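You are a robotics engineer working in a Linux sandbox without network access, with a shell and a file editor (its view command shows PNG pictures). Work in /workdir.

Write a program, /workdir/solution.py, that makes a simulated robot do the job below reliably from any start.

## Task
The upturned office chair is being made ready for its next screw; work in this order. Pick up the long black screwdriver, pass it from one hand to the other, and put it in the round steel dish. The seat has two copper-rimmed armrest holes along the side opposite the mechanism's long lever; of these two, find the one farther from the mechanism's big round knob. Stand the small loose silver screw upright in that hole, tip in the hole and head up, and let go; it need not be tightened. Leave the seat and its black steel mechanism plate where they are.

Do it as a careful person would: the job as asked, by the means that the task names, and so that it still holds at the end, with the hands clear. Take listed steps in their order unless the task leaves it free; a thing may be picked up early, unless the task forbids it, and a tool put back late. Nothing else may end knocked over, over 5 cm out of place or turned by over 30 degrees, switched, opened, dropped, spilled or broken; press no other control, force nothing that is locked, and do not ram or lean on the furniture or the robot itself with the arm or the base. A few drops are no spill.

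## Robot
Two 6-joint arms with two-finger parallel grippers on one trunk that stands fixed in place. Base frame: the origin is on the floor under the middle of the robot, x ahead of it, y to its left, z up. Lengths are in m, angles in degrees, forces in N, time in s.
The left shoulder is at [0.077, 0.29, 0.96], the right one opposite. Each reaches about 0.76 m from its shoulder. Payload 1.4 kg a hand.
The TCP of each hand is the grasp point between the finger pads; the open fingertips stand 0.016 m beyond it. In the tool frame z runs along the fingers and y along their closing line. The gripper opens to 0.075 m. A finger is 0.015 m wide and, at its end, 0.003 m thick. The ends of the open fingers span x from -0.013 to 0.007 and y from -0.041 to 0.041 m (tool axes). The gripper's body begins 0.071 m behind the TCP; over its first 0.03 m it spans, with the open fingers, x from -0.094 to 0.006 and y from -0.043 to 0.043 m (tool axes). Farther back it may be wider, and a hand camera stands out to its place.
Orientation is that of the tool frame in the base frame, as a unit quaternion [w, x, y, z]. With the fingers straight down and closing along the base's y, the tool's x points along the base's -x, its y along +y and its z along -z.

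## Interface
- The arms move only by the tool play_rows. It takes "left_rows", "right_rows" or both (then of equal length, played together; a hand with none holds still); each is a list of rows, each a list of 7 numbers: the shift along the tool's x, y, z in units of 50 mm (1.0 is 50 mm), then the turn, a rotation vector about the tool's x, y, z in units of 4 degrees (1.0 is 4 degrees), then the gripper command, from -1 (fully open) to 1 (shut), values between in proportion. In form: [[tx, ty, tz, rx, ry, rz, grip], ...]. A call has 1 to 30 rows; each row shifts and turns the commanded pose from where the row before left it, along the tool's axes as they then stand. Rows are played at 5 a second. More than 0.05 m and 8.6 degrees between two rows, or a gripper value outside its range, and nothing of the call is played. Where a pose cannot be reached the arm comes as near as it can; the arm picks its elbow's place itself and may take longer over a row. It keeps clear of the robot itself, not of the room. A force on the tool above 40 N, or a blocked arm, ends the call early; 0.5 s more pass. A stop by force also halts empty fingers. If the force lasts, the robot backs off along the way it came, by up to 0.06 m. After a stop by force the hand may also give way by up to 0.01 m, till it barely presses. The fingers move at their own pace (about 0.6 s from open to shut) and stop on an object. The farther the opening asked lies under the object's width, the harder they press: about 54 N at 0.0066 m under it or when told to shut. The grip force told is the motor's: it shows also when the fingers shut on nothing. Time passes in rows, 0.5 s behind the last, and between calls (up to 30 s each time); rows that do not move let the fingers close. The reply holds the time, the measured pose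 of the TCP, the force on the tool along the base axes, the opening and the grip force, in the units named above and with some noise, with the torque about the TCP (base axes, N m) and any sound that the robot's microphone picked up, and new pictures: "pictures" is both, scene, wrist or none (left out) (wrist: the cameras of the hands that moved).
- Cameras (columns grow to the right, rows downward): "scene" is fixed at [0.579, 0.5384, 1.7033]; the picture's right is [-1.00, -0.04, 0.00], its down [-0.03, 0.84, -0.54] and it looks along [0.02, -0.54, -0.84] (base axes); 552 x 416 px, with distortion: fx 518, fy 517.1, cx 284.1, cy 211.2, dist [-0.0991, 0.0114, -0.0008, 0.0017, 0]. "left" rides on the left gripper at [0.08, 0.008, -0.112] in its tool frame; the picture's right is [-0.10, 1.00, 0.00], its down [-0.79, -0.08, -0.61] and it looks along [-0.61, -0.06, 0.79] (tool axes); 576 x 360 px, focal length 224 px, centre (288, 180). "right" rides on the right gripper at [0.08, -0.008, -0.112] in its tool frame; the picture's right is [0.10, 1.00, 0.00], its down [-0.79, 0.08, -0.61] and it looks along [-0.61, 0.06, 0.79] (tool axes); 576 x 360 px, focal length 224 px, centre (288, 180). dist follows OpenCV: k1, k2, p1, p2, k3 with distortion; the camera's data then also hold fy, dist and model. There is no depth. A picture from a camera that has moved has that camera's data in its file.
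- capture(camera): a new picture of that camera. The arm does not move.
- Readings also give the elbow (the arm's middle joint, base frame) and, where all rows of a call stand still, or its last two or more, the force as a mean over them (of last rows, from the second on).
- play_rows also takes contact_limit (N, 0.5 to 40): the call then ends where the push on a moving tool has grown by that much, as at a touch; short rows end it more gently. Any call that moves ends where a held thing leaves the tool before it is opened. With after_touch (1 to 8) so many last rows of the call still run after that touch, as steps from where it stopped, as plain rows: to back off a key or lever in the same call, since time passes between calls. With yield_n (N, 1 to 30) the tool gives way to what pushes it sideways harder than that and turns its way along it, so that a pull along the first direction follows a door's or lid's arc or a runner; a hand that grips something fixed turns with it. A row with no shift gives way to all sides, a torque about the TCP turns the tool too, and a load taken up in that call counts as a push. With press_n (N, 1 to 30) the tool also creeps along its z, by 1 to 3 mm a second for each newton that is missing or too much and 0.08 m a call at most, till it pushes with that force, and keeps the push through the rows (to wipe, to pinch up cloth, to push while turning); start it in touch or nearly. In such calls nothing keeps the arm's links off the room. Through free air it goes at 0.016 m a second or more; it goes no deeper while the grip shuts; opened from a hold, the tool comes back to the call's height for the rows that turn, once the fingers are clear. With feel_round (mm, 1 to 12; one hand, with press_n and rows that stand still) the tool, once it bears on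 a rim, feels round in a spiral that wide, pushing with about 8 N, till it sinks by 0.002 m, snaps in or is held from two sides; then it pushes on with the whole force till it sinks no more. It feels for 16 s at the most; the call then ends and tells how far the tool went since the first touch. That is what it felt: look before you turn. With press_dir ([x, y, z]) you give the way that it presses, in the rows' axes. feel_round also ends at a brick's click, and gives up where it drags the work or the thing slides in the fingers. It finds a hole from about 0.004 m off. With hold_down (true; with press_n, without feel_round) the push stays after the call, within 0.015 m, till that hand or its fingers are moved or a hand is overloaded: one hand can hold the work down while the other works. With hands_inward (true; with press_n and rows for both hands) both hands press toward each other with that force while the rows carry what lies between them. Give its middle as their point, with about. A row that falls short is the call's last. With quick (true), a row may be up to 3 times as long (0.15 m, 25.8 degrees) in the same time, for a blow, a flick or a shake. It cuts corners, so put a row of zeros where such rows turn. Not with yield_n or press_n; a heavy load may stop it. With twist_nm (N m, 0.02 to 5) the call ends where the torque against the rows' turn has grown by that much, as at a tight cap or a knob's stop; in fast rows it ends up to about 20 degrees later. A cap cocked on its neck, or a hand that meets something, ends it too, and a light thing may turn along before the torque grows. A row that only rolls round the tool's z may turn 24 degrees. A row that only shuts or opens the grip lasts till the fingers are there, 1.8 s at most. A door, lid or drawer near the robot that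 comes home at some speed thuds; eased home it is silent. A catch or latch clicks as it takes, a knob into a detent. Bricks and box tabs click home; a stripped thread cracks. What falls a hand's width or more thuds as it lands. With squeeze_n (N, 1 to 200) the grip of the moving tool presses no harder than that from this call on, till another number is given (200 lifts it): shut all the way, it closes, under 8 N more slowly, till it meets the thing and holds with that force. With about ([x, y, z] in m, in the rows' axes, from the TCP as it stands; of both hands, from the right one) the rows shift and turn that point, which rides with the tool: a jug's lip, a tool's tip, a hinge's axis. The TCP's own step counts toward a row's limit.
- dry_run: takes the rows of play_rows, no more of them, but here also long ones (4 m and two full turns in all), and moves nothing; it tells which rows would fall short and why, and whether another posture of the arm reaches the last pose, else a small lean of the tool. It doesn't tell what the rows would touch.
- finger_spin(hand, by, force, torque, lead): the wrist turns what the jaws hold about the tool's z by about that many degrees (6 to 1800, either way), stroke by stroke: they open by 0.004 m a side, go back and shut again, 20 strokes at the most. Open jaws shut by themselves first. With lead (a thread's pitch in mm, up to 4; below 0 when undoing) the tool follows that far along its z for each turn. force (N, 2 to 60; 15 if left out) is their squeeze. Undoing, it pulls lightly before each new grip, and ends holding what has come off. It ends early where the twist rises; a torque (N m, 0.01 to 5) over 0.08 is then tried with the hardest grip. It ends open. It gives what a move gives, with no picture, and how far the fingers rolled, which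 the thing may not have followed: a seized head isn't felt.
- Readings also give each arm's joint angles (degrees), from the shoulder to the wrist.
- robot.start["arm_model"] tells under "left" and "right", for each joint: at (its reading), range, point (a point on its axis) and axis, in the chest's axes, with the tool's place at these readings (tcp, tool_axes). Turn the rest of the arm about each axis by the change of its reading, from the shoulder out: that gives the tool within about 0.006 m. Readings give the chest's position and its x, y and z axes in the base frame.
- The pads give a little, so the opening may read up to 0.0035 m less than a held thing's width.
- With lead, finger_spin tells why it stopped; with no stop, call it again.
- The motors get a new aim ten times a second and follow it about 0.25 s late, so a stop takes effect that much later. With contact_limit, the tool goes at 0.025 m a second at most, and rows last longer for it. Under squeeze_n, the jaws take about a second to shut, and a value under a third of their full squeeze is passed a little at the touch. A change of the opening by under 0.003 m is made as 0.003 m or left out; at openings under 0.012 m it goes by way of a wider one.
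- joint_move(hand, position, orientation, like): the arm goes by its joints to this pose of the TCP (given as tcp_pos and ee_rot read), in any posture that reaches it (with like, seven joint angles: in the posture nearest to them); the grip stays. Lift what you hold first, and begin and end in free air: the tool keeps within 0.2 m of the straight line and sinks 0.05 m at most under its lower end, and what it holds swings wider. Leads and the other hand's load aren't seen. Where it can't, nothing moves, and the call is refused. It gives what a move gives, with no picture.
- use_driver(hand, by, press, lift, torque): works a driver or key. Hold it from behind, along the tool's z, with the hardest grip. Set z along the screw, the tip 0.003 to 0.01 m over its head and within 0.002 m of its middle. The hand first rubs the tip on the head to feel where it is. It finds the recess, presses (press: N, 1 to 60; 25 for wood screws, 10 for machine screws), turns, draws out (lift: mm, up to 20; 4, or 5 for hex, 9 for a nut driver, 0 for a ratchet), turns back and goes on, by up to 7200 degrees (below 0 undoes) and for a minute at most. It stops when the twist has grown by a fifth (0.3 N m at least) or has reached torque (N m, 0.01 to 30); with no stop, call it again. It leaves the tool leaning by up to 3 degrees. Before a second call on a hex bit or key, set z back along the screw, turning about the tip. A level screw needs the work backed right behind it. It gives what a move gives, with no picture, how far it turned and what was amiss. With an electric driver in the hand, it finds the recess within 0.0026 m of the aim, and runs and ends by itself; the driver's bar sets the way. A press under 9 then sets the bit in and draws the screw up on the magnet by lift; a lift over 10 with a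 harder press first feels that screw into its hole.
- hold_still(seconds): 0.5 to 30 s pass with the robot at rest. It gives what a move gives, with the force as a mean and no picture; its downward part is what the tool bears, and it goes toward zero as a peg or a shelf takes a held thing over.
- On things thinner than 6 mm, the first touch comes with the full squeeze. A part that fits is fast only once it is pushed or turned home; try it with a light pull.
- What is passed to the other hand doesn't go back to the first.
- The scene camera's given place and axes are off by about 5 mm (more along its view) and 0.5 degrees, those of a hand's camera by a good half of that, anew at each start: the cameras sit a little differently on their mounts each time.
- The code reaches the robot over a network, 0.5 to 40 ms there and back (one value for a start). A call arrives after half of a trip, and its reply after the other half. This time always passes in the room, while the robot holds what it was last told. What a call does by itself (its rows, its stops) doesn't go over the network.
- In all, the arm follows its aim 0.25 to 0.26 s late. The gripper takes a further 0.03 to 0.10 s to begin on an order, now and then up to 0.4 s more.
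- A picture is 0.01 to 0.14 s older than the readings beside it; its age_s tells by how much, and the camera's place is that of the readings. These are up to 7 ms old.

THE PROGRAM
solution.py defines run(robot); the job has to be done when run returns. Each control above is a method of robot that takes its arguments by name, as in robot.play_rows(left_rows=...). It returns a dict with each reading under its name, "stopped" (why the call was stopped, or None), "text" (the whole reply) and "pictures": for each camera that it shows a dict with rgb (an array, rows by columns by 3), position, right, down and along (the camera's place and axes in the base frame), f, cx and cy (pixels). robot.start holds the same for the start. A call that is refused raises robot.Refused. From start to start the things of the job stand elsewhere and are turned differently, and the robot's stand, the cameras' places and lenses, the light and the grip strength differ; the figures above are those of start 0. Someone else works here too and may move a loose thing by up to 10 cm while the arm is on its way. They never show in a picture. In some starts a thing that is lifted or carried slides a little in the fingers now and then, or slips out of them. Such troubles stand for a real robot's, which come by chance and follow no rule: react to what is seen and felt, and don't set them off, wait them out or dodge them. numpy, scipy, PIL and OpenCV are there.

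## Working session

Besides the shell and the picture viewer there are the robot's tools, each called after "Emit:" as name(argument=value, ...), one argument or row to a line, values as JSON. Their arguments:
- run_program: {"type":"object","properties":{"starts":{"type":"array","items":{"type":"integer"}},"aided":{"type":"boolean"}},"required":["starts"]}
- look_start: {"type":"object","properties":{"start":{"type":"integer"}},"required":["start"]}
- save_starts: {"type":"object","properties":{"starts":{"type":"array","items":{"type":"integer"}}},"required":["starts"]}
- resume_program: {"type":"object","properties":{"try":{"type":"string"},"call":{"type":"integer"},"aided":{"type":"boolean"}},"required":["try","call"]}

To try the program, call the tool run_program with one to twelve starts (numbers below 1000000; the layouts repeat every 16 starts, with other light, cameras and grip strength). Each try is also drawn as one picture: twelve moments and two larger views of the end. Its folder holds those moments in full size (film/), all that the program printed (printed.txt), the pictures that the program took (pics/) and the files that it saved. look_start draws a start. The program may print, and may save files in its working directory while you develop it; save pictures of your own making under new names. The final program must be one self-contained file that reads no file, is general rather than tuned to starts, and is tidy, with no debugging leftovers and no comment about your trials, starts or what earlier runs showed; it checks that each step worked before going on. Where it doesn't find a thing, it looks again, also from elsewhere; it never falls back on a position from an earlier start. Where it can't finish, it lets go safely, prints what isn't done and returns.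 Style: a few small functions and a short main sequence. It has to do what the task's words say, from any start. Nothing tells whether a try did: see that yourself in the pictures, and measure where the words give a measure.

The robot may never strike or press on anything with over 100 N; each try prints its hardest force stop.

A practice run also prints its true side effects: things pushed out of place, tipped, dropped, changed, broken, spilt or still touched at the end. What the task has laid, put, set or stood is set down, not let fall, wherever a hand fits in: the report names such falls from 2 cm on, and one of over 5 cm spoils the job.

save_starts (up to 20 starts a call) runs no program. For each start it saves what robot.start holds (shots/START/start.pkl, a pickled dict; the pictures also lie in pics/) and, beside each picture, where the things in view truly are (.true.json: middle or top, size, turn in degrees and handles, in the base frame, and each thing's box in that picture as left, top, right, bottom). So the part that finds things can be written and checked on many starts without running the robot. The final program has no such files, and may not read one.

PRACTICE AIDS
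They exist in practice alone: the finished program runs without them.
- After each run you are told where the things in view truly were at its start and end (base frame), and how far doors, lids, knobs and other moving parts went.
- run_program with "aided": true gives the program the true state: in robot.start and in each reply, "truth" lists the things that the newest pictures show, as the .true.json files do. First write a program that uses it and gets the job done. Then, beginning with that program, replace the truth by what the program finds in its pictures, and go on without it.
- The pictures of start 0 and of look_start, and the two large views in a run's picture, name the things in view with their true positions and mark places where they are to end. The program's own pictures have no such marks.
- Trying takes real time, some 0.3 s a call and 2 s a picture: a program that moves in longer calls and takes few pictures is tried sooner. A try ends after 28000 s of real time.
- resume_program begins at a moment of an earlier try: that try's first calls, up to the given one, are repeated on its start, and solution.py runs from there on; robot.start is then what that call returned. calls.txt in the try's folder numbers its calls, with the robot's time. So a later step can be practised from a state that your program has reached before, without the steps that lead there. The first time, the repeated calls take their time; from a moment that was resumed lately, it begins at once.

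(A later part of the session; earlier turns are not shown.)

```bash
cd /workdir; cat src/f_look.py src/g_driver.py src/h_screw.py src/i_main.py
```

```text
# ---------------------------------------------------------------- looking with the hands

def note(*words):  # DEV
    print(*words)  # DEV
# DEV
# DEV
def check(name, place):  # DEV
    return ''  # DEV
# DEV
# DEV
def rest_pose(arm, outward=25 * DEG):
    side = np.sign(arm.linkage.points[0, 1])
    return hand_pose([0.42, side * 0.44, 0.93], side * outward, 70 * DEG)


def align_camera(arm):
    """Find how the camera sits on the hand, from the open fingertips against the wall."""
    fingers = [(FINGER + Y * OPEN / 2) * [1, side, 1] for side in (-1, 1)]
    for outward in DEG * np.array([25, 5, 50]):
        arm.travel(rest_pose(arm, outward))
        view = View(arm.picture(), np.zeros(3), arm.mount)
        for reach in 18, 4:
            found = [match(view, [finger], reach, 0.85, -1, finger[finger[:, 2] > 0]) for finger in fingers]
            if not all(found):
                break
            slope = view.pixel_jacobian(np.array([finger[0] for finger in fingers]))[..., 3:]
            step = np.linalg.lstsq(slope.reshape(4, 3), np.ravel([f[0][1] for f in found]), rcond=None)[0]
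            view.correct(view.twist + np.r_[0, 0, 0, step])
        else:
            arm.mount = shift(view.twist[3:]) @ arm.mount
            print(arm.side, "mount", view.twist[3:] / MM, [round(float(f[0][0]), 2) for f in found])  # DEV
            return
    raise Failed(f"the {arm.side} camera does not see its own fingertips")


def watch(arm, place, distance=0.21, heading=None, steep=42 * DEG):
    """Look at a place, as nearly as can be from this distance, heading and steepness."""
    heading = arm.bearing(place) if heading is None else heading
    options = grid(span(60 * DEG, 10 * DEG), span(20 * DEG, 5 * DEG), np.array([-0.04, -0.02, 0, 0.02, 0.04, 0.07, 0.1, 0.15, 0.2]))
    sight = along([-0.26, 0, 0.966], distance + options[:, 2]) + origin(arm.mount)
    poses = hand_pose(place, heading + options[:, 0], 75 * DEG - steep + options[:, 1]) @ shift(-sight)
    low = np.maximum(0.05 - arm.room.distance(carry(poses, UP * 0.016)), 0)
    cost = (np.c_[options, low] ** 2 / np.array([50 * DEG, 20 * DEG, 0.08, 0.015]) ** 2).sum(1)
    ease = arm.ease(poses)
    if ease.max() > -50:
        arm.travel(poses[np.argmin(cost - 2 * ease)])
    return arm.look()



def survey(arms, place):
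    """Views of a place on the chair from both hands and from the scene camera."""
    room = arms[0].room
    place = carry(room.chair.pose, place)
    return [watch(arm, place, 0.25) for arm in arms] + [room.look()]


def rest(*arms):
    for arm in arms:
        arm.travel(rest_pose(arm))


def take_hold(arm, pose, balls):
    """Note where in the hand a turned part is, spun so that its y lies along the closing line."""
    held = inv(arm.pose()) @ pose
    arm.held = held @ turn(X * np.arctan2(held[1, 2], held[1, 1]))
    arm.load = np.c_[carry(arm.held, balls[:, :3]), balls[:, 3]]


def let_go(arm, opening):
    arm.held, arm.load = None, np.zeros((0, 4))
    arm.grip(opening)

# ---------------------------------------------------------------- the screwdriver

HANDLE_GRIP, SHAFT_GRIP = 0.047, 0.152  # where the two hands hold it, from the butt
DRIVER_BALLS = MM * np.array([[15, 0, 0, 15], [45, 0, 0, 15], [75, 0, 0, 13], [100, 0, 0, 10],
                              [130, 0, 0, 4], [158, 0, 0, 4], [183, 0, 0, 4]])


def grip_on_driver(station, lean, depth):
    """A tool pose in the screwdriver's frame: from above, the camera toward the tip, the fingers
    leaning toward the butt and reaching so far past the axis."""
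    return turn(X * np.pi) @ hand_pose(X * station, np.pi, lean) @ shift(along(UP, depth - 0.016) + X * 0.002)


def lowest_fingertip(poses, opening):
    finger = FINGER + Y * opening / 2
    return carry(poses, np.r_[finger, finger * [1, -1, 1]])[..., 2].min(-1)


def backed(pose, distance):
    """The pose drawn back along the fingers."""
    return pose @ shift(along(UP, -distance))


def locate_dish(room):
    """The dish, by its rim in the scene picture."""
    places = carry(room.chair.pose, grid(span(0.25, 0.005), span(0.6, 0.005), [BENCH_Z - SEAT_Z]))
    return find_standing(dish_fit, [room.look()], places[room.beside_seat(places)])


def driver_in(views, room):
    return find_lying(driver_fit, views, glints(views, SEAT_Z + 0.006, room.on_seat), -5.3 * DEG, 0.145)


def plan_pick(arm, driver):
    """The most upright grip round the handle that the arm reaches, its fingertips just off the seat."""
    spin, lean = grid(span(45 * DEG, 2.5 * DEG), span(40 * DEG, 5 * DEG)).T
    poses = driver @ turn(along(X, spin)) @ grip_on_driver(HANDLE_GRIP, lean, 0.011)
    floor = carry(driver, X * HANDLE_GRIP)[2] - HANDLE_RADIUS + 0.0015
    poses = backed(poses, np.maximum((floor - lowest_fingertip(poses, 2 * HANDLE_RADIUS)) / -poses[:, 2, 2], 0))
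    merit = np.minimum(arm.ease(poses), arm.ease(shift(UP * 0.04) @ poses))
    merit -= (spin / (35 * DEG)) ** 2 + (lean / (60 * DEG)) ** 2
    note("pick spin %.0f lean %.0f merit %.2f" % (spin[merit.argmax()] / DEG, lean[merit.argmax()] / DEG, merit.max()))  # DEV
    return inv(driver) @ poses[merit.argmax()]


def pick_driver(arm, driver):
    """Take the screwdriver by its handle and lift it. False if it has moved or was missed."""
    grip, arm.opening = plan_pick(arm, driver), 0.046
    floor = carry(driver, X * HANDLE_GRIP)[2] - HANDLE_RADIUS + 0.001
    arm.travel(backed(driver @ grip, 0.06))
    for distance in 0.025, 0.0, None:
        driver, fit = refit(driver_fit, [arm.look()], driver, shift(carry(driver, X * 0.09)), [4, 4, 0, 0, 0, 2])
        note("refit %.2f" % fit, check("black screwdriver", carry(driver, X * 0.093)))  # DEV
        if fit < 0.35:
            arm.move(backed(arm.pose(), 0.04))
            return False
        if distance is not None:
            goal = backed(driver @ grip, distance)
            arm.settle(shift(UP * max(floor - lowest_fingertip(goal, arm.opening), 0)) @ goal, (2, 2, 2), 5)
    arm.opening = 0
    arm.move(driver @ grip, squeeze_n=200)
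    arm.grip(0)
    take_hold(arm, driver, DRIVER_BALLS)
    note("gripped", arm.width, origin(inv(arm.held)) / MM)  # DEV
    if 0.022 < arm.width < 0.034:
        arm.move(shift(UP * 0.05) @ arm.pose())
    if 0.022 < arm.width < 0.034:
        return True
    let_go(arm, 0.05)
    arm.move(backed(arm.pose(), 0.04))
    return False


def resting_in_dish(dish, heading):
    """The screwdriver's pose with its handle on the dish's floor and its shaft over the rim."""
    return axis_frame(dish + UP * 0.029 - 0.054 * level(heading), direction(heading, np.array(7.7 * DEG)))


def plan_laying(arm, dish, grips):
    """The screwdriver's heading in the dish and the merit of each of these grips for laying it there."""
    turns = span(50 * DEG, 5 * DEG)
    poses = resting_in_dish(dish, arm.bearing(dish) + np.pi + turns)[:, None] @ grips
    merit = np.minimum(arm.ease(poses, ["dish"]), arm.ease(shift(UP * 0.05) @ poses)) - turns[:, None] ** 2 / 3
    return arm.bearing(dish) + np.pi + turns[merit.max(1).argmax()], merit.max(0)


def plan_handover(giver, taker, grip):
    """The giver's pose, low over the seat, and the taker's grip on the screwdriver there."""
    def poses(g):
        driver = axis_frame(g[..., :3], direction(g[..., 3], g[..., 4])) @ shift(-0.06 * X)
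        return driver @ turn(along(X, g[..., 5])) @ inv(giver.held), driver @ turn(along(X, g[..., 6])) @ grip

    def merit(g):
        giving, taking = poses(g)
        ease = giver.ease(giving, other_q=taker.q) + taker.ease(taking, other_q=giver.solve(giving)[0])
        local = carry(inv(giver.room.chair.pose), g[:, :3])
        outside = np.maximum(np.abs(local[:, :2]) - [0.15, 0.17], 0).max(1)
        return (ease - (outside / 0.06) ** 2 - ((local[:, 2] - 0.06) / 0.04) ** 2
                - (g[:, 4] / (25 * DEG)) ** 2 - (g[:, 6] / (60 * DEG)) ** 2)

    spread = np.r_[0.07, 0.1, 0.02, DEG * np.array([30, 10, 35, 15])]
    middle = np.r_[carry(giver.room.chair.pose, [-0.18, 0.15, 0.07]), DEG * np.array([130, 0, -40, 0])]
    best = search(merit, middle + spread * np.random.default_rng(0).normal(size=(1200, 7)), spread / 3, 40)[0]
    note("handover", carry(inv(giver.room.chair.pose), best[:3]).round(3).tolist(), (best[3:] / DEG).round(), merit(best[None]))  # DEV
    giving, taking = poses(best)
    return giving, inv(giving @ giver.held) @ taking


def hand_over(giver, taker, dish):
    """Pass the screwdriver on, to a grip on its shaft from which it can be laid in the dish."""
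    leans = np.arange(45, 72, 2) * DEG
    grips = grip_on_driver(SHAFT_GRIP, leans, 0.009)
    merit = plan_laying(taker, dish, grips)[1] - ((leans - 52 * DEG) / (30 * DEG)) ** 2
    giving, grip = plan_handover(giver, taker, grips[merit.argmax()])
    giver.travel(giving)
    giver.settle(giving, (4, 4, 4), 3)
    taker.opening = 0.036
    side_view = giver.look()
    driver, fit = refit(driver_fit, [side_view], giver.pose() @ giver.held, giver.pose(), [6, 1, 3, 0, 4, 2])
    note("in giver %.2f" % fit, side_view.marks_seen, check("black screwdriver", carry(driver, X * 0.093)))  # DEV
    take_hold(giver, driver, DRIVER_BALLS)
    taker.travel(shift(UP * 0.05) @ backed(driver @ grip, 0.03))
    view = taker.look()
    driver, fit = refit(driver_fit, [view], driver, driver @ shift(X * 0.1), [2, 3, 3, 0, 1.5, 1.5])
    note("for taker %.2f" % fit, view.marks_seen, check("black screwdriver", carry(driver, X * 0.093)))  # DEV
    taker.move(backed(driver @ grip, 0.02))
    taker.settle(driver @ grip, (2.5, 2.5, 2), 6)
    taker.grip(0, squeeze_n=200)
    taker.grip(0)
    note("taker width", taker.width, origin(inv(driver) @ taker.pose()) / MM)  # DEV
    if not 0.002 < taker.width < 0.009:
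        let_go(taker, 0.036)
        taker.move(backed(taker.pose(), 0.06))
        return False
    take_hold(taker, driver, DRIVER_BALLS)
    let_go(giver, 0.06)
    giver.move(backed(giver.pose(), 0.06))
    giver.travel(rest_pose(giver))
    return True


def lay_in_dish(arm):
    room = arm.room
    dish, fit = locate_dish(room)
    note("dish %.2f" % fit, check("screw dish", origin(dish) + UP * 0.022))  # DEV
    heading = plan_laying(arm, origin(dish), inv(arm.held)[None])[0]
    arm.travel(shift(UP * 0.055) @ resting_in_dish(origin(dish), heading) @ inv(arm.held))
    view = arm.look()
    dish, fit = refit(dish_fit, [view, room.look()], dish, shift(origin(dish)), [4, 4, 0, 0, 0, 0])
    note("dish %.2f" % fit, view.marks_seen, check("screw dish", origin(dish) + UP * 0.022))  # DEV
    note("held", check("black screwdriver", carry(arm.pose() @ arm.held, X * 0.093)))  # DEV
    goal = resting_in_dish(origin(dish), heading) @ inv(arm.held)
    arm.settle(shift(UP * 0.015) @ goal, (2, 2, 3), 4)
    arm.settle(shift(UP * 0.002) @ goal, (4, 4, 2.5), 3)
    arm.look()
    note("down", (origin(arm.pose()) - origin(goal)) / MM, check("black screwdriver", carry(arm.pose() @ arm.held, X * 0.093)))  # DEV
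    let_go(arm, 0.03)
    arm.move(backed(arm.pose(), 0.05))
    arm.look()
    note("laid", check("black screwdriver", carry(resting_in_dish(origin(dish), heading), X * 0.093)))  # DEV



# ---------------------------------------------------------------- the screw

FLANGE_IN_HAND = MM * np.array([-1, 0, 9])
SCREW_BALLS = MM * np.array([[12, 0, 0, -12]])
SEATED = 0.0045  # how deep the tip stands in the hole


def standing(tip, heading, lean=0.0):
    """The screw's pose on its tip, its head leaning toward the heading."""
    return shift(tip) @ turn(along(UP, heading)) @ turn(along(Y, lean - np.pi / 2))


def grip_on_screw(tilt):
    """A tool pose in the screw's frame, with the flange between the fingertips."""
    return turn(Y * np.pi / 2) @ hand_pose(UP * FLANGE_AT, 0, tilt) @ shift(-FLANGE_IN_HAND)


def screw_in(views, room):
    return find_standing(screw_fit, views, glints(views, SEAT_Z + 0.018, room.on_seat) - UP * 0.018)


def plan_screw(arms, tip, hole):
    """The arm, its grip, and its headings at the screw and at the hole."""
    tilts, turns, plans = np.arange(36, 72, 2) * DEG, span(40 * DEG, 5 * DEG)[:, None], []
    for arm in arms:
        merit, headings = -((tilts - 48 * DEG) / (25 * DEG)) ** 2, []
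        for place in tip, hole:
            poses = standing(place, arm.bearing(place) + turns) @ grip_on_screw(tilts)
            ease = arm.ease(poses, ["screw"]) - turns ** 2
            merit = merit + ease.max(0)
            headings.append(arm.bearing(place) + turns[ease.argmax(0), 0])
        k = merit.argmax()
        note(arm.side, "merit %.2f tilt %.0f" % (merit[k], tilts[k] / DEG), np.array(headings)[:, k] / DEG)  # DEV
        plans.append((merit[k], arm, grip_on_screw(tilts[k]), headings[0][k], headings[1][k]))
    return max(plans, key=lambda plan: plan[0])[1:]


def pick_screw(arm, screw, grip):
    """Take the screw by its flange and lift it. False if it has moved or was missed."""
    arm.opening, axes = 0.035, frame(screw[:3, :3], np.zeros(3))
    arm.travel(shift(UP * 0.055) @ screw @ grip)
    for spread, height, within in ([0, 3, 2], 0.018, (2, 2, 3)), ([1.5, 1.5, 0.5], 0, (1.2, 1.2, 1.2)):
        view = arm.look()
        screw, fit = refit(screw_fit, [view], screw, screw, spread + [0, 0, 0])
        note("refit %.2f" % fit, view.marks_seen, check("loose screw", carry(screw, X * 0.0103)))  # DEV
        if fit < 0.4:
            return False
        arm.settle(shift(UP * height) @ screw @ grip, within, 12, FLANGE_IN_HAND)
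    note("at", (inv(screw) @ arm.pose() @ np.r_[FLANGE_IN_HAND, 1])[:3] / MM, "elbow %.0f" % (arm.q[2] / DEG))  # DEV
    arm.grip(0, squeeze_n=10)
    arm.grip(0, squeeze_n=200)
    take_hold(arm, screw, SCREW_BALLS)
    arm.held[1, 3] = 0
    note("gripped", arm.width, origin(arm.held) / MM)  # DEV
    arm.move(shift(UP * 0.035) @ arm.pose())
    return 0.009 < arm.width < 0.015


def measure_hold(arm, hole, heading):
    """Find how the screw sits in the fingers: by the hand's own camera against the wall, and by the
    other hand's from the side."""
    lean = min(np.arccos(-arm.held[2, 0]) - 72 * DEG, 0)
    arm.travel(standing(hole + UP * 0.055, heading, lean) @ inv(arm.held))
    picture = arm.picture()
    arm.move(standing(hole + UP * 0.03, heading, LEAN) @ inv(arm.held))
    marks = arm.look().marks_seen
    arm.settle(standing(hole + UP * 0.012, heading, LEAN) @ inv(arm.held), (2, 2, 2), 4)
    side_view = watch(arm.other, hole, 0.17, heading + np.sign(arm.linkage.points[0, 1]) * 75 * DEG, 28 * DEG)
    marks2 = arm.look().marks_seen
    own_view = View(picture, hole, arm.pose() @ arm.mount)
    own_view.side = arm.side  # DEV
    for view in own_view, side_view:
        view.hide(arm.fingers())
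    screw = arm.pose() @ arm.held
    note("held", marks, marks2, side_view.marks_seen, check("loose screw", carry(screw, X * 0.0103)))  # DEV
    screw, fit = refit(held_screw_fit, [own_view, side_view], screw, screw @ shift(X * FLANGE_AT), [2, 0.5, 1.5, 0, 3, 3])
    note("held %.2f" % fit, check("loose screw", carry(screw, X * 0.0103)), origin(inv(arm.pose()) @ screw) / MM, rotvec(inv(arm.pose() @ arm.held) @ screw) / DEG)  # DEV
    take_hold(arm, screw, SCREW_BALLS)


LEAN = 7 * DEG


def feel_for_hole(arm, hole, heading, aside, lean=LEAN):
    """Set the tip down just short of the hole and slide it on till it sinks in."""
    axes, tip = rot(UP * heading), origin(arm.held)
    trace = []  # DEV

    def where():
        return (carry(arm.pose(), tip) - hole) @ axes

    def push(ahead, across, down):
        arm.advance(arm.fine_step(tip, axes @ [ahead, across, -down]))
        trace.append(np.round(where() / MM, 1).tolist())  # DEV
        return where()

    arm.settle(standing(hole + axes @ [-0.006, aside, 0.004], heading, lean) @ inv(arm.held), (1, 0.7, 2), 6, tip)
    start, aim = arm.aim_q, where()[2]
    while aim > where()[2] - 0.004 and aim > -0.016:
        aim -= 0.002
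        push(0, 0.6 * (aside - where()[1]), 0.002)
    rim = where()[2]
    trace.append("|")  # DEV
    for _ in range(18):
        ahead, across, height = where()
        if height < rim - 0.003:
            note("in", str(trace).replace(" ", ""))  # DEV
            return True
        if ahead > 0.005:
            break
        push(0, 0, 0.0015) if height < rim - 0.0012 else push(MM, 0.3 * (aside - across), 0.2 * MM)
    note("missed", str(trace).replace(" ", ""))  # DEV
    return False


def stand_in_hole(arm, heading):
    hole = arm.room.chair.target_hole()
    measure_hold(arm, hole, heading)
    for aside in MM * np.array([0, 1.2, -1.2, 2.4, -2.4]):
        if feel_for_hole(arm, hole, heading, aside):
            break
        arm.move(shift(UP * 0.012) @ arm.pose())
    else:
        return False
    arm.look()
    note("in", check("loose screw", carry(arm.pose() @ arm.held, X * 0.0103)))  # DEV
    let_go(arm, 0.03)
    arm.move(shift(UP * 0.04) @ arm.pose())
    views = [arm.look(), arm.other.look()]
    screw, fit = refit(head_fit, views, standing(hole - UP * SEATED, 0), shift(hole), [1, 1, 2, 0, 0, 0])
    note("stands %.2f" % fit, (origin(screw) - hole) / MM, check("loose screw", carry(screw, X * 0.0103)))  # DEV
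    return True


# ---------------------------------------------------------------- the job

def locate(arms, finder, least, name):
    """Search the seat from both hands, also from elsewhere."""
    room = arms[0].room
    for place in [-0.14, 0.12, 0], [-0.14, -0.05, 0], [-0.06, 0.2, 0], [-0.1, -0.17, 0]:
        views = survey(arms, place)
        screw, fit = screw_in(views, room)
        note("screw %.2f" % fit, [round(float(screw_fit(v, screw[None])[0]), 2) for v in views], [v.marks_seen for v in views[:2]], check("loose screw", carry(screw, X * 0.0103)))  # DEV
        if fit > 1.2:
            room.add("screw", origin(screw) + np.r_[ring(0.007), ring(0.007, SCREW_LENGTH)])
        pose, fit = finder(views, room)
        if name == "screwdriver": note("driver %.2f" % fit, [round(float(driver_fit(v, pose[None])[0]), 2) for v in views], check("black screwdriver", carry(pose, X * 0.093)))  # DEV
        if fit > least:
            return pose
    raise Failed(f"the {name} was not found")


def do_job(room, left, right):
    arms = left, right
    align_camera(right)
    align_camera(left)
    dish = origin(locate_dish(room)[0])
    room.add("dish", dish + np.r_[ring(0.07), ring(0.07, DISH_HEIGHT)])
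    for _ in range(3):
        driver = locate(arms, driver_in, 1.1, "screwdriver")
        rest(left)
        if pick_driver(right, driver):
            break
    else:
        raise Failed("pick")
    if not hand_over(right, left, dish):
        raise Failed("hand over")
    lay_in_dish(left)
    for _ in range(3):
        tip = origin(locate(arms, screw_in, 1.2, "screw"))
        rest(*arms)
        arm, grip, at_screw, at_hole = plan_screw(arms, tip, room.chair.target_hole())
        if pick_screw(arm, standing(tip, at_screw), grip):
            break
    else:
        raise Failed("pick screw")
    del room.boxes["screw"]
    stand_in_hole(arm, at_hole)
    rest(*arms)


def run(robot):
    try:
        room = Room(robot)
        getattr(robot, "hook", id)(room)  # DEV
        left, right = Arm(robot, "left", room), Arm(robot, "right", room)
        left.other, right.other = right, left
        do_job(room, left, right)
    except (Failed, robot.Refused) as trouble:
        print("Not done:", trouble)
```

```bash
cd /workdir; cat solution.py; echo ------; cat devdriver.py; echo -----; cat dev.py; echo ----; cat build.py; ls runs; ls runs/017_start14
```

```text
import sys; sys.path.insert(0,'/workdir')
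import dev
from sol import *
import sol
def run(robot):
    robot=dev.Rec(robot)
    try: main(robot)
    finally: robot.save()
def main(robot):
    room=Room(robot); robot.hook(room)
    L,R=Arm(robot,'left',room),Arm(robot,'right',room); L.other,R.other=R,L; arms=L,R
    align_camera(R); align_camera(L); hole=room.chair.target_hole()
    tip = origin(locate(arms, screw_in, 1.2, "screw")); rest(*arms)
    arm, grip, at_screw, h = plan_screw(arms, tip, hole)
    if not pick_screw(arm, standing(tip, at_screw), grip): return
    del room.boxes['screw']
    measure_hold(arm,hole,h)
    keep=sol.note; last=[]
    sol.note=lambda *w:last.append(w)
    for lean in (0,7,13):
        out=[]
        for aside in (0,1,-1,2,-2,3,-3):
            ok=feel_for_hole(arm,hole,h,aside*MM,lean*DEG); out.append('%d:%s'%(aside,'in' if ok else '-'))
            open('tr.txt','a').write('%d %d %s\n'%(lean,aside,last[-1]))
            arm.move(shift(UP*0.012)@arm.pose())
        arm.look(); print(lean,*out,sol.check("loose screw", carry(arm.pose()@arm.held, X * 0.0103)))
------
import sys; sys.path.insert(0,'/workdir')
import dev, sol
def run(robot):
    robot=dev.Rec(robot)
    try: sol.run(robot)
    finally: robot.save()
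-----
import pickle, numpy as np
np.set_printoptions(precision=1,suppress=True,linewidth=220)
class Rec:
    """logging proxy"""
    def __init__(s,robot): s._r=robot; s.start=robot.start; s.Refused=robot.Refused; s.log=[('start',{},robot.start)]; s.notes=[]; s.views=[]
    def __getattr__(s,n):
        f=getattr(s._r,n)
        def call(**k):
            o=f(**k); s.log.append((n,k,o)); s.last=o
            if o.get('stopped'): print('STOP call',len(s.log)-1,n,o['stopped'])
            return o
        return call
    def hook(s,room): hook(s,room)
    def save(s): pickle.dump((s.log,s.notes),open('log.pkl','wb'))
import sol
def true(robot,chair,name):
    for n,k,o in robot.log[::-1]:
        T={t['name']:t for t in o.get('truth') or []}
        if name in T:
            c=np.array([t for t in robot.start['truth'] if t['name']=='chair seat'][0]['centre']); c[2]=sol.SEAT_Z
            return sol.carry(chair.pose,np.array(T[name]['centre'])-c),T[name].get('tilt')

def hook(robot,room):
    def check(name,place):
        for n,k,o in robot.log[::-1]:
            if o.get('pictures'):
                T={t['name']:t for t in o.get('truth') or []}
                if name not in T: return '(no truth)'
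                c=np.array([t for t in robot.start['truth'] if t['name']=='chair seat'][0]['centre']); c[2]=sol.SEAT_Z
                return 'err %s tilt %s'%((place-sol.carry(room.chair.pose,np.array(T[name]['centre'])-c))*1000,T[name].get('tilt'))
    sol.check=check
    sol.note=lambda *w: print('[%d]'%(len(robot.log)-1),*w)
    import cv2,os
    os.makedirs('fits',exist_ok=True)
    def edges(view,pose,samples):
        s,radius,way=samples.T[...,None]; axis=pose[:3,0]; middle=sol.origin(pose)+s*axis; sight=middle-view.pos
        side=sol.unit(np.cross(axis,sight)); normal=np.cross(sol.unit(sight),side)*np.cos(way)+side*np.sin(way)
        return view.project(middle+radius*sol.unit(normal-(normal*axis).sum(-1,keepdims=True)*axis))
    count=[0]
    def draw(fit,views,pose,prior=None):
        if pose is None: return
        S={'driver_fit':np.r_[sol.HANDLE,sol.SHAFT],'dish_fit':sol.DISH_RIM,'head_fit':sol.HEAD}.get(fit.__name__,sol.SCREW)
        for v in views:
            e=edges(v,pose,S); h,w=v.gray.shape; ec=np.clip(e,0,[w,h]); c=(ec.min(0)+ec.max(0))/2; half=int(max(np.ptp(ec,axis=0).max()/2+12,28))
            k=340/(2*half+1); im=cv2.resize(cv2.getRectSubPix((255*(v.rgb/255)**0.65).astype(np.uint8),(2*half+1,)*2,tuple(map(float,c))),(340,340),interpolation=cv2.INTER_CUBIC)
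            for P,col in ([(edges(v,prior,S),(0,120,255))] if prior is not None else [])+[(e,(255,0,0))]:
                for p in P: cv2.circle(im,tuple(np.int32(np.clip((p-c+half+.5)*k,-999,999))),1 if col[0]==0 else 2,col,-1)
            if hasattr(v,'side'): im=im[::-1,::-1].copy()
            cv2.putText(im,'%d %s %.2f'%(len(robot.log)-1,getattr(v,'side','scene'),fit(v,pose[None])[0]),(3,14),0,0.5,(255,255,0))
            cv2.imwrite('fits/%02d.png'%count[0],im[:,:,::-1]); count[0]+=1
    def wrap(name):
        f=getattr(sol,name)
        def g(fit,views,*a,**k):
            r=f(fit,views,*a,**k); draw(fit,views,r[0],a[0] if name=='refit' else None); return r
        setattr(sol,name,g)
    for n in ('refit','find_lying','find_standing'): wrap(n)
----
import glob,re,sys
s=''.join(open(f).read() for f in sorted(glob.glob('/workdir/src/*.py')))
open('/workdir/sol.py','w').write(s)
if 'final' in sys.argv:
    open('/workdir/solution.py','w').write(''.join(l for l in s.splitlines(True) if '# DEV' not in l))
002_start0
003_start11
003_start4
005_start11
006_start11
007_start13
007_start2
008_start13
009_start2
010_start2
011_start13
011_start2
012_start13
013_start0
013_start1
013_start3
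013_start5
014_start0
015_start0
016_start14
017_start14
calls.txt
film
film.png
fits
log.pkl
pics
printed.txt
solution.py
tr.txt
```

```bash
cd /workdir; cat runs/017_start14/printed.txt; cat runs/017_start14/tr.txt; ls runs/017_start14/fits; cat fits.py crop.py lg.py
```

```text
right mount [-0.1 -2.6 -0.1] [0.98, 0.95]
left mount [ 2.2 -0.2 -3.4] [0.99, 0.97]
[9] screw 2.62 [1.0, 0.95, 0.67] [11, 7] err [-0.1 -0.9  0.3] tilt 0
[11] left merit -0.00 tilt 48 [-33.1 -42.4]
[11] right merit -0.00 tilt 48 [29.2 18.3]
[13] refit 1.00 5 err [-0.  -1.4  0.3] tilt 0
[15] refit 0.59 4 err [-0.  -1.4  0.4] tilt 0
[17] at [16.9  1.1 -0.2] elbow 87
[19] gripped 0.0116 [13.9  0.  19.9]
[28] held 5 5 8 err [-0.  -0.9 -1.1] tilt 7
[28] held 0.48 err [-1.1 -1.1 -1.3] tilt 7 [14.9  0.1 19.3] [-0.   0.6  0.6]
0 0:- 1:- -1:- 2:- -2:- 3:- -3:- err [-0.7 -0.3 -1.6] tilt 6
7 0:- 1:- -1:- 2:- -2:in 3:- -3:- err [ 2.8  0.6 -2.2] tilt 8
13 0:- 1:in -1:in 2:in -2:- 3:- -3:- err [ 1.9  0.3 -2.9] tilt 7
0 0 ('missed', "[[-6.2,-0.3,1.9],[-5.1,-0.5,1.0],[-5.3,-0.1,-1.0],[-3.4,-0.8,-1.2],[-3.0,-0.5,-1.0],'|',[-2.9,-0.8,-1.1],[-2.9,-0.2,-1.1],[-2.8,-1.3,-1.0],[-2.9,-0.7,-1.1],[-2.7,-0.7,-0.8],[-2.7,-0.8,-0.7],[-2.8,-0.8,-0.9],[-2.8,-1.8,-0.9],[-2.6,-1.6,-0.7],[-2.9,-1.3,-1.0],[-2.1,-1.2,-0.5],[-2.6,0.0,-0.7],[-2.5,-1.2,-0.6],[-2.4,-1.2,-0.6],[-0.8,-1.5,1.0],[-0.4,-0.6,1.4],[-0.4,-0.8,1.5],[-0.4,-0.2,1.6]]")
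0 1 ('missed', "[[-4.1,0.1,4.5],[-6.2,0.6,0.1],[-5.5,0.7,-1.0],[-3.1,0.5,-1.2],[-1.5,0.9,-1.4],[-1.6,1.2,-2.8],'|',[-1.6,0.5,-3.0],[-1.4,-0.1,-2.9],[-1.5,0.4,-2.8],[-1.6,1.0,-2.9],[-1.6,0.4,-2.8],[-1.5,0.4,-2.8],[-1.4,0.5,-2.7],[-0.6,1.1,-2.3],[-0.8,2.8,-2.1],[-0.7,1.2,-2.3],[-0.7,2.3,-2.3],[1.3,1.8,0.2],[2.1,0.7,0.7],[2.4,0.0,0.7],[2.5,1.4,1.1],[2.7,1.7,1.1],[3.1,1.8,1.6],[3.2,1.4,1.8]]")
0 -1 ('missed', "[[-4.5,-0.9,4.3],[-5.2,-1.1,1.4],[-5.9,-0.1,-1.0],[-4.2,-1.1,-1.2],[-2.4,-1.4,-1.3],'|',[-1.7,-1.3,-1.4],[-1.5,-1.1,-2.1],[-1.5,-1.4,-2.6],[-1.5,-1.5,-2.8],[-1.3,0.2,-2.6],[-1.4,0.3,-2.5],[-1.7,-1.1,-2.4],[-1.7,-1.3,-2.5],[-1.8,-1.4,-2.7],[-1.8,-0.7,-2.6],[-1.8,-1.1,-2.7],[-1.7,-0.2,-2.8],[-1.9,0.4,-2.7],[-1.8,-1.2,-2.6],[-1.6,-0.7,-2.8],[-1.6,-0.3,-2.7],[-1.9,-1.1,-2.8],[-2.0,-1.0,-2.8]]")
0 2 ('missed', "[[-4.4,1.2,3.6],[-4.2,1.8,2.1],[-3.8,0.8,0.9],[-3.7,1.7,-1.3],[-2.3,0.9,-1.1],[-1.9,1.7,-1.2],'|',[-1.5,1.3,-0.8],[-1.3,2.1,-0.5],[-1.5,2.3,-0.5],[-1.1,2.8,-0.2],[-0.0,3.6,0.7],[1.7,2.3,2.5],[1.9,1.2,2.6],[1.1,1.4,1.5],[1.4,1.8,2.0],[0.8,1.3,1.2],[0.7,1.7,1.4],[0.7,2.1,1.4],[1.4,1.7,2.2],[1.4,2.3,2.1],[2.9,2.6,3.4],[2.8,2.4,3.2],[2.8,2.9,3.4],[3.9,3.2,4.3]]")
0 -2 ('missed', "[[-6.6,-1.6,1.2],[-6.4,-1.6,-0.5],[-4.3,-1.5,-1.1],[-3.2,-1.2,-1.1],[-1.1,-1.6,-1.3],'|',[-0.6,-1.2,-1.7],[-0.8,-1.0,-2.5],[-1.5,-0.3,-2.9],[-1.4,-0.6,-3.1],[-1.7,-1.2,-3.1],[-1.5,-0.0,-2.9],[-1.7,-0.2,-3.1],[-1.6,-0.8,-3.3],[-1.7,0.0,-3.1],[-1.7,-0.5,-3.2],[-1.8,0.7,-3.6],[-1.7,-0.1,-3.5],[-1.7,0.8,-3.3],[-1.9,1.1,-3.4],[-1.9,0.6,-3.4],[-1.9,0.7,-3.5],[-1.8,0.5,-3.4],[-2.0,0.1,-3.7]]")
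0 3 ('missed', "[[-4.0,3.5,4.4],[-5.2,2.5,2.0],[-4.1,3.7,0.6],[-3.9,3.3,-0.5],[-2.4,3.1,-1.1],'|',[-1.4,3.5,-1.0],[-0.8,3.3,-0.7],[-0.5,4.0,-0.6],[0.1,4.2,-0.0],[0.4,3.5,0.3],[1.1,3.2,0.8],[1.3,2.1,1.0],[1.7,2.5,1.4],[2.5,3.3,2.3],[5.2,3.9,5.0]]")
0 -3 ('missed', "[[-4.7,-2.5,3.8],[-6.1,-2.9,0.6],[-6.0,-2.5,-1.3],[-4.0,-2.6,-1.4],[-2.0,-2.6,-1.3],'|',[-1.0,-2.8,-1.2],[-0.0,-2.4,-1.3],[0.5,-2.1,-1.4],[0.5,-2.4,-1.4],[0.6,-4.1,-1.2],[0.6,-3.9,-1.3],[0.6,-3.6,-1.1],[0.7,-3.8,-1.1],[0.9,-2.7,-1.0],[1.0,-3.0,-0.8],[0.7,-2.8,-1.1],[1.4,-2.9,-0.4],[1.3,-3.1,-0.6],[2.5,-3.0,0.5],[2.4,-3.7,0.4],[2.0,-3.8,0.2],[2.7,-3.2,0.7],[3.6,-2.6,1.8]]")
7 0 ('missed', "[[-6.0,0.6,4.4],[-6.2,-0.2,1.7],[-6.0,0.3,-1.1],[-4.4,0.3,-1.5],[-1.3,0.4,-2.2],[-0.4,-0.1,-3.4],[-2.0,1.0,-6.9],[-1.0,0.7,-7.6],[-1.0,-0.1,-7.7],'|',[-0.9,0.2,-7.7],[-1.0,1.2,-7.7],[-0.9,1.0,-7.7],[-0.7,0.6,-7.7],[-0.3,0.4,-7.6],[-0.2,0.2,-7.7],[-0.4,-0.2,-7.5],[-0.3,0.8,-7.5],[-0.2,0.5,-7.5],[-0.3,-0.0,-7.4],[-0.4,-0.1,-7.3],[-0.1,0.9,-7.4],[-0.1,0.8,-7.4],[-0.2,-0.0,-7.3],[-0.1,0.1,-7.2],[-0.1,0.4,-7.3],[-0.0,0.9,-7.1],[-0.1,0.8,-7.2]]")
7 1 ('missed', "[[-5.2,1.4,3.6],[-6.3,0.7,0.1],[-6.6,0.9,-2.2],[-5.5,0.4,-2.8],[-5.3,1.7,-2.6],[-4.6,0.7,-2.7],'|',[-4.4,0.6,-2.7],[-4.4,1.2,-2.7],[-4.2,1.0,-2.7],[-4.0,0.9,-2.7],[-4.1,0.9,-2.6],[-3.9,1.2,-2.6],[-3.2,0.9,-2.6],[-2.9,0.8,-2.6],[-2.2,0.1,-2.5],[-1.7,1.0,-2.5],[-1.4,0.9,-2.5],[-1.0,0.5,-2.5],[-0.8,0.7,-2.4],[-0.9,1.2,-2.3],[-1.0,1.1,-2.4],[-1.2,0.4,-2.6],[-1.1,-0.3,-2.4],[-0.9,1.0,-2.7]]")
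7 -1 ('missed', "[[-5.0,-0.7,4.8],[-5.4,-0.2,1.3],[-6.4,-0.2,-2.7],[-6.0,-0.4,-2.9],[-5.8,-0.3,-2.9],[-5.6,-0.3,-2.8],'|',[-5.5,-0.2,-2.7],[-5.0,-0.5,-2.7],[-4.0,0.0,-2.5],[-3.0,-0.6,-2.5],[-2.1,-0.4,-2.5],[-0.8,-0.4,-2.4],[-0.5,-0.2,-2.5],[-0.5,-0.7,-2.5],[0.0,-0.3,-2.4],[0.5,-0.5,-3.2],[0.8,-0.8,-4.6],[0.8,-0.1,-5.2],[0.8,0.6,-5.0],[0.7,0.7,-5.2],[0.5,0.6,-5.4],[0.8,-0.4,-5.4],[0.7,0.1,-5.4],[0.6,0.1,-5.3]]")
7 2 ('missed', "[[-3.3,1.7,6.0],[-5.3,2.0,1.7],[-6.7,1.8,-1.3],[-6.1,2.4,-2.5],[-4.5,2.2,-2.7],[-2.7,1.7,-2.8],'|',[-2.5,2.3,-2.9],[-2.4,2.0,-2.7],[-2.3,2.0,-2.7],[-2.1,1.9,-2.6],[-1.6,1.9,-2.5],[-0.3,2.0,-2.5],[1.0,2.5,-2.3],[1.6,2.0,-2.6],[2.0,0.9,-2.5],[2.1,1.0,-2.5],[2.6,1.6,-2.5],[3.0,0.9,-2.5],[3.1,0.4,-2.4],[2.9,0.6,-2.3],[3.0,2.0,-2.4],[2.8,1.0,-2.4],[2.6,2.0,-2.7],[2.3,0.9,-2.9]]")
7 -2 ('in', "[[-4.8,-2.1,6.7],[-4.6,-1.9,4.8],[-5.5,-1.6,2.0],[-4.6,-1.8,0.8],[-5.1,-1.5,-1.8],[-3.1,-1.3,-2.7],[-0.8,-1.5,-2.9],'|',[-0.0,-1.2,-2.9],[0.7,-1.6,-2.8],[0.9,-1.3,-2.5],[1.0,-1.1,-2.6],[1.4,-1.0,-3.5],[1.1,-0.9,-4.7],[1.3,-0.2,-6.7]]")
7 3 ('missed', "[[-5.8,3.4,2.8],[-5.7,2.8,0.8],[-6.2,3.1,-1.9],[-4.3,2.9,-2.7],[-2.2,2.6,-2.5],'|',[-0.5,3.2,-2.7],[0.5,3.2,-2.6],[2.0,3.0,-2.2],[2.4,3.3,-2.7],[2.6,3.0,-2.7],[3.9,3.5,-2.4],[6.2,3.1,-2.0]]")
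7 -3 ('missed', "[[-4.8,-2.7,3.3],[-5.6,-2.6,1.2],[-7.5,-3.2,-2.7],[-4.7,-3.3,-2.6],[-2.2,-2.8,-2.6],'|',[-0.8,-2.7,-2.6],[0.8,-2.5,-2.6],[1.8,-2.3,-2.4],[2.2,-2.8,-2.5],[2.4,-2.7,-2.5],[2.1,-3.0,-2.9],[2.5,-2.7,-2.7],[3.6,-2.7,-2.7],[4.3,-2.8,-2.5],[5.8,-2.4,-2.3]]")
13 0 ('missed', "[[-4.9,-0.3,4.9],[-6.1,0.1,1.0],[-7.1,0.1,-1.8],[-6.2,-0.8,-2.7],[-5.8,-0.0,-3.0],[-5.6,-0.6,-3.2],[-5.3,-0.0,-3.1],'|',[-4.6,-1.0,-3.2],[-3.7,-0.7,-3.1],[-3.0,-0.5,-3.3],[-1.3,-0.5,-2.9],[-0.7,-0.2,-3.1],[1.6,-0.9,-3.1],[2.7,-0.2,-3.4],[3.9,-0.3,-3.2],[5.6,-0.5,-3.2]]")
13 1 ('in', "[[-6.9,1.3,3.8],[-7.4,1.2,0.3],[-7.5,0.7,-1.8],[-7.2,1.2,-2.2],[-6.9,0.6,-3.1],[-6.7,1.4,-3.2],[-6.6,1.0,-3.3],'|',[-6.4,1.0,-3.2],[-6.4,0.7,-3.2],[-6.2,1.0,-3.2],[-5.7,0.8,-3.3],[-4.9,1.0,-3.3],[-4.0,0.8,-3.3],[-2.9,1.0,-3.2],[-1.1,0.6,-3.3],[0.0,1.5,-3.2],[1.0,0.9,-3.9],[1.0,1.1,-5.5],[1.3,1.5,-7.8]]")
13 -1 ('in', "[[-4.7,-1.2,4.5],[-5.3,-0.6,1.4],[-5.0,-0.8,-0.5],[-3.9,-1.1,-2.6],[-3.0,-0.6,-2.9],[-2.4,-1.0,-3.1],[-2.3,-0.8,-3.1],'|',[-1.8,-1.0,-2.7],[-0.9,-0.9,-2.8],[0.7,-1.1,-2.9],[1.6,-1.2,-3.0],[1.6,-1.0,-5.2],[0.8,-0.3,-7.7]]")
13 2 ('in', "[[-6.9,1.3,2.2],[-7.1,2.2,1.4],[-8.2,0.7,-2.2],[-6.9,1.7,-3.1],[-6.2,1.7,-3.2],[-4.8,1.9,-3.3],'|',[-3.7,1.5,-3.1],[-3.4,1.6,-3.1],[-1.4,1.1,-3.1],[-0.1,1.3,-3.4],[0.1,1.9,-4.7],[0.1,1.8,-6.8]]")
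13 -2 ('missed', "[[-5.9,-2.2,3.9],[-6.6,-2.0,-0.5],[-6.0,-1.7,-1.9],[-4.8,-1.9,-3.1],[-3.5,-1.6,-3.3],[-3.1,-1.8,-3.4],'|',[-1.9,-2.1,-3.0],[-0.6,-1.5,-3.3],[2.5,-1.8,-3.4],[3.7,-1.3,-3.6],[4.4,-1.6,-3.6],[4.9,-1.7,-3.4],[5.2,-1.9,-3.4]]")
13 3 ('missed', "[[-5.1,2.9,4.0],[-5.5,2.6,2.0],[-7.3,2.8,-1.5],[-7.0,3.5,-3.2],[-7.0,2.1,-3.2],[-6.5,3.3,-3.0],'|',[-4.8,2.9,-3.2],[-2.1,3.2,-3.1],[-0.9,2.9,-3.5],[0.3,3.7,-3.3],[1.0,2.5,-3.2],[2.5,3.1,-3.1],[3.0,3.5,-3.3],[4.3,3.0,-3.4],[5.8,3.3,-3.2]]")
13 -3 ('missed', "[[-5.3,-2.8,3.3],[-6.1,-3.2,0.0],[-6.4,-2.8,-1.8],[-7.0,-2.8,-2.9],[-6.7,-2.8,-2.9],[-6.3,-2.8,-2.9],'|',[-4.9,-3.0,-3.3],[-4.2,-3.0,-3.4],[-2.9,-2.9,-3.0],[0.7,-3.1,-3.1],[0.7,-3.2,-3.4],[1.3,-3.2,-3.5],[2.1,-3.2,-3.5],[2.9,-3.2,-3.5],[3.5,-2.8,-3.6],[4.0,-2.7,-3.4],[4.1,-3.0,-3.3],[4.3,-2.7,-3.3],[4.7,-3.4,-3.2],[4.8,-3.1,-3.2],[5.0,-2.7,-3.1],[5.4,-3.1,-3.1]]")
00.png
01.png
02.png
03.png
04.png
05.png
06.png
07.png
08.png
09.png
import sys,cv2,numpy as np,glob
# fits.py runprefix first last
F=sorted(glob.glob(f'runs/{sys.argv[1]}/fits/*.png') or glob.glob(f'runs/{sys.argv[1]}*/fits/*.png'),key=lambda f:int(f.split('/')[-1][:-4]))
print(len(F)); F=F[int(sys.argv[2]):int(sys.argv[3]) if len(sys.argv)>3 else None]
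ims=[cv2.imread(f) for f in F]; cols=min(5,len(ims))
while len(ims)%cols: ims.append(np.zeros_like(ims[0]))
cv2.imwrite('viz/m.png',np.vstack([np.hstack(ims[i:i+cols]) for i in range(0,len(ims),cols)]))
import sys,cv2,numpy as np,glob,pickle
# crop.py run cols scale half  call[:cx:cy] ...   (wrist pictures rotated by 180 deg so that up is up)
run,cols,sc,hf=sys.argv[1],int(sys.argv[2]),float(sys.argv[3]),int(sys.argv[4]);ims=[]
log,_=pickle.load(open(glob.glob(f'runs/{run}*/log.pkl')[0],'rb'))
for a in sys.argv[5:]:
    n,*c=a.split(':'); cx,cy=map(int,c) if c else (288,145)
    for cam,p in log[int(n)][2]['pictures'].items():
        im=(255*(p['rgb'][:,:,::-1]/255.)**0.7).astype(np.uint8)
        im=cv2.getRectSubPix(im,(2*hf+1,2*hf+1),(cx,cy)) if hf else cv2.resize(im,(576,360))
        if cam!='scene': im=im[::-1,::-1]
        im=cv2.resize(im,None,fx=sc,fy=sc,interpolation=cv2.INTER_CUBIC); cv2.putText(im,n+cam,(3,16),0,0.55,(0,255,255),1);ims.append(im)
while len(ims)%cols: ims.append(np.zeros_like(ims[0]))
cv2.imwrite('viz/m.png',np.vstack([np.hstack(ims[i:i+cols]) for i in range(0,len(ims),cols)]))
import sys,pickle,glob,numpy as np
np.set_printoptions(precision=1,suppress=True,linewidth=220)
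log,_=pickle.load(open(glob.glob(f'runs/{sys.argv[1]}/log.pkl')[0],'rb'))
for i in range(int(sys.argv[2]),int(sys.argv[3])+1):
    n,k,o=log[i]
    h=[s for s in('left','right') if s+'_rows' in k] or ([k['hand']] if 'hand' in k else [])
    if not h: print(i,n); continue
    h=h[0]; R=np.array(k.get(h+'_rows',[[0]*7]))
    print(i,h[0],len(R),'d',R[:,:3].sum(0)*50,'p',np.array(o[h+'_tcp_pos'])*1000,'q',np.array(o[h+'_joint angles'])[[0,1,3,4,5,6]],'F',np.array(o[h+'_ft_force']),'w %.1f'%(o[h+'_grip_width']*1000),'t',o['t'],o['stopped'] or '')
    if len(sys.argv)>4: print(o['text'][:int(sys.argv[4])])
```

```bash
cd /workdir; python3 fits.py 017_start14 5; python3 lg.py 017_start14 12 30
```

```text
10
12 r 21 d [-61.8 437.4 143.6] p [556.3 -12.  904.9] q [30.6 37.1 84.3  9.  91.4 -1.1] F [-5.7 -3.2 -0.4] w 35.0 t 39.6 
13 r 1 d [-0.  0.  0.] p [556.3 -12.  904.9] q [30.6 37.1 84.3  9.  91.4 -1.1] F [-5.3 -3.2 -0.4] w 35.0 t 40.3 
14 r 4 d [34.5 -0.2 28.2] p [556.9 -11.5 865.7] q [30.7 41.  86.4  4.3 91.7 -1.1] F [ 0.  -0.2  1.8] w 35.0 t 41.7 
15 r 1 d [-0. -0.  0.] p [556.8 -11.5 865.6] q [30.7 41.  86.4  4.3 91.7 -1.1] F [-0.8 -0.6  2. ] w 35.0 t 42.4 
16 r 3 d [14.7 -1.2 12.6] p [556.8 -13.1 845.8] q [30.6 42.8 88.1  0.9 91.7 -1.1] F [-0.6 -0.2  2.2] w 35.0 t 43.6 
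17 r 3 d [-11.6   1.2  -5.1] p [556.9 -11.5 847.8] q [30.7 42.8 87.4  1.7 91.8 -1. ] F [-3.5 -2.8 -0.4] w 35.0 t 44.8 
18 r 4 d [-0.  0. -0.] p [558.4 -10.8 849.3] q [30.8 42.8 87.5  1.2 91.9 -1. ] F [0.3 0.  0.3] w 12.2 t 47.7 
19 r 4 d [-0.  0. -0.] p [558.4 -10.8 849.3] q [30.8 42.8 87.5  1.2 91.9 -1. ] F [ 0.   1.  -0.5] w 11.6 t 49.0 
20 r 4 d [-35.9  -0.7 -29.1] p [558.2 -10.9 884.7] q [30.8 39.6 84.4  7.5 91.9 -1. ] F [ 0.8 -0.9 -2.4] w 11.6 t 50.3 
21 r 8 d [  33.8 -102.8  -62.5] p [ 535.7 -129.8  894.1] q [ 20.6  23.7 129.3 -44.9  92.5  -1.2] F [ 3.1  1.4 -1.7] w 11.6 t 52.9 
22 r 1 d [-0. -0. -0.] p [ 535.6 -129.8  894.1] q [ 20.6  23.7 129.3 -44.9  92.5  -1.2] F [ 4.8  1.2 -2.2] w 11.6 t 53.6 
23 r 9 d [22.4 -0.1 24.2] p [ 547.5 -127.5  875.2] q [20.2 31.9 95.1 11.7 91.9 -0.7] F [-4.9 -1.4 -0.3] w 11.6 t 55.9 
24 r 1 d [-0.  0.  0.] p [ 547.5 -127.5  875.2] q [20.2 31.9 95.  11.7 91.9 -0.7] F [-5.  -1.8 -0.5] w 11.6 t 56.7 
25 r 3 d [13.3 -3.6 15.3] p [ 551.1 -131.4  858.7] q [19.6 33.8 96.1  8.6 91.8 -1. ] F [0.2 0.9 2.3] w 11.6 t 57.8 
26 l 27 d [-157.1 -484.6  315.2] p [530.8 -83.  911.9] q [ 32.1  48.6  64.2  21.1  56.2 -29.7] F [-5.3  4.2 -1. ] w 75.1 t 64.4 
27 l 1 d [ 0. -0.  0.] p [530.8 -83.1 912. ] q [ 32.1  48.6  64.2  21.1  56.2 -29.7] F [-7.1  3.9 -0.5] w 75.1 t 65.1 
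28 r 1 d [ 0. -0.  0.] p [ 550.9 -131.6  858. ] q [19.6 33.9 96.2  8.6 91.8 -1. ] F [ 0.9 -0.2  1.5] w 11.6 t 65.9 
29 r 4 d [-0.3  2.7 -9.7] p [ 541.9 -132.4  853.6] q [ 19.7  29.7 109.1  -7.8  91.5  -0.6] F [ 6.6  2.8 -1.4] w 11.6 t 67.3 
30 r 3 d [ 6.8 -2.5  3.7] p [ 542.2 -134.2  852.4] q [ 19.5  29.8 109.7  -9.   91.4  -0.7] F [2.  1.1 0.2] w 11.6 t 68.4 
```

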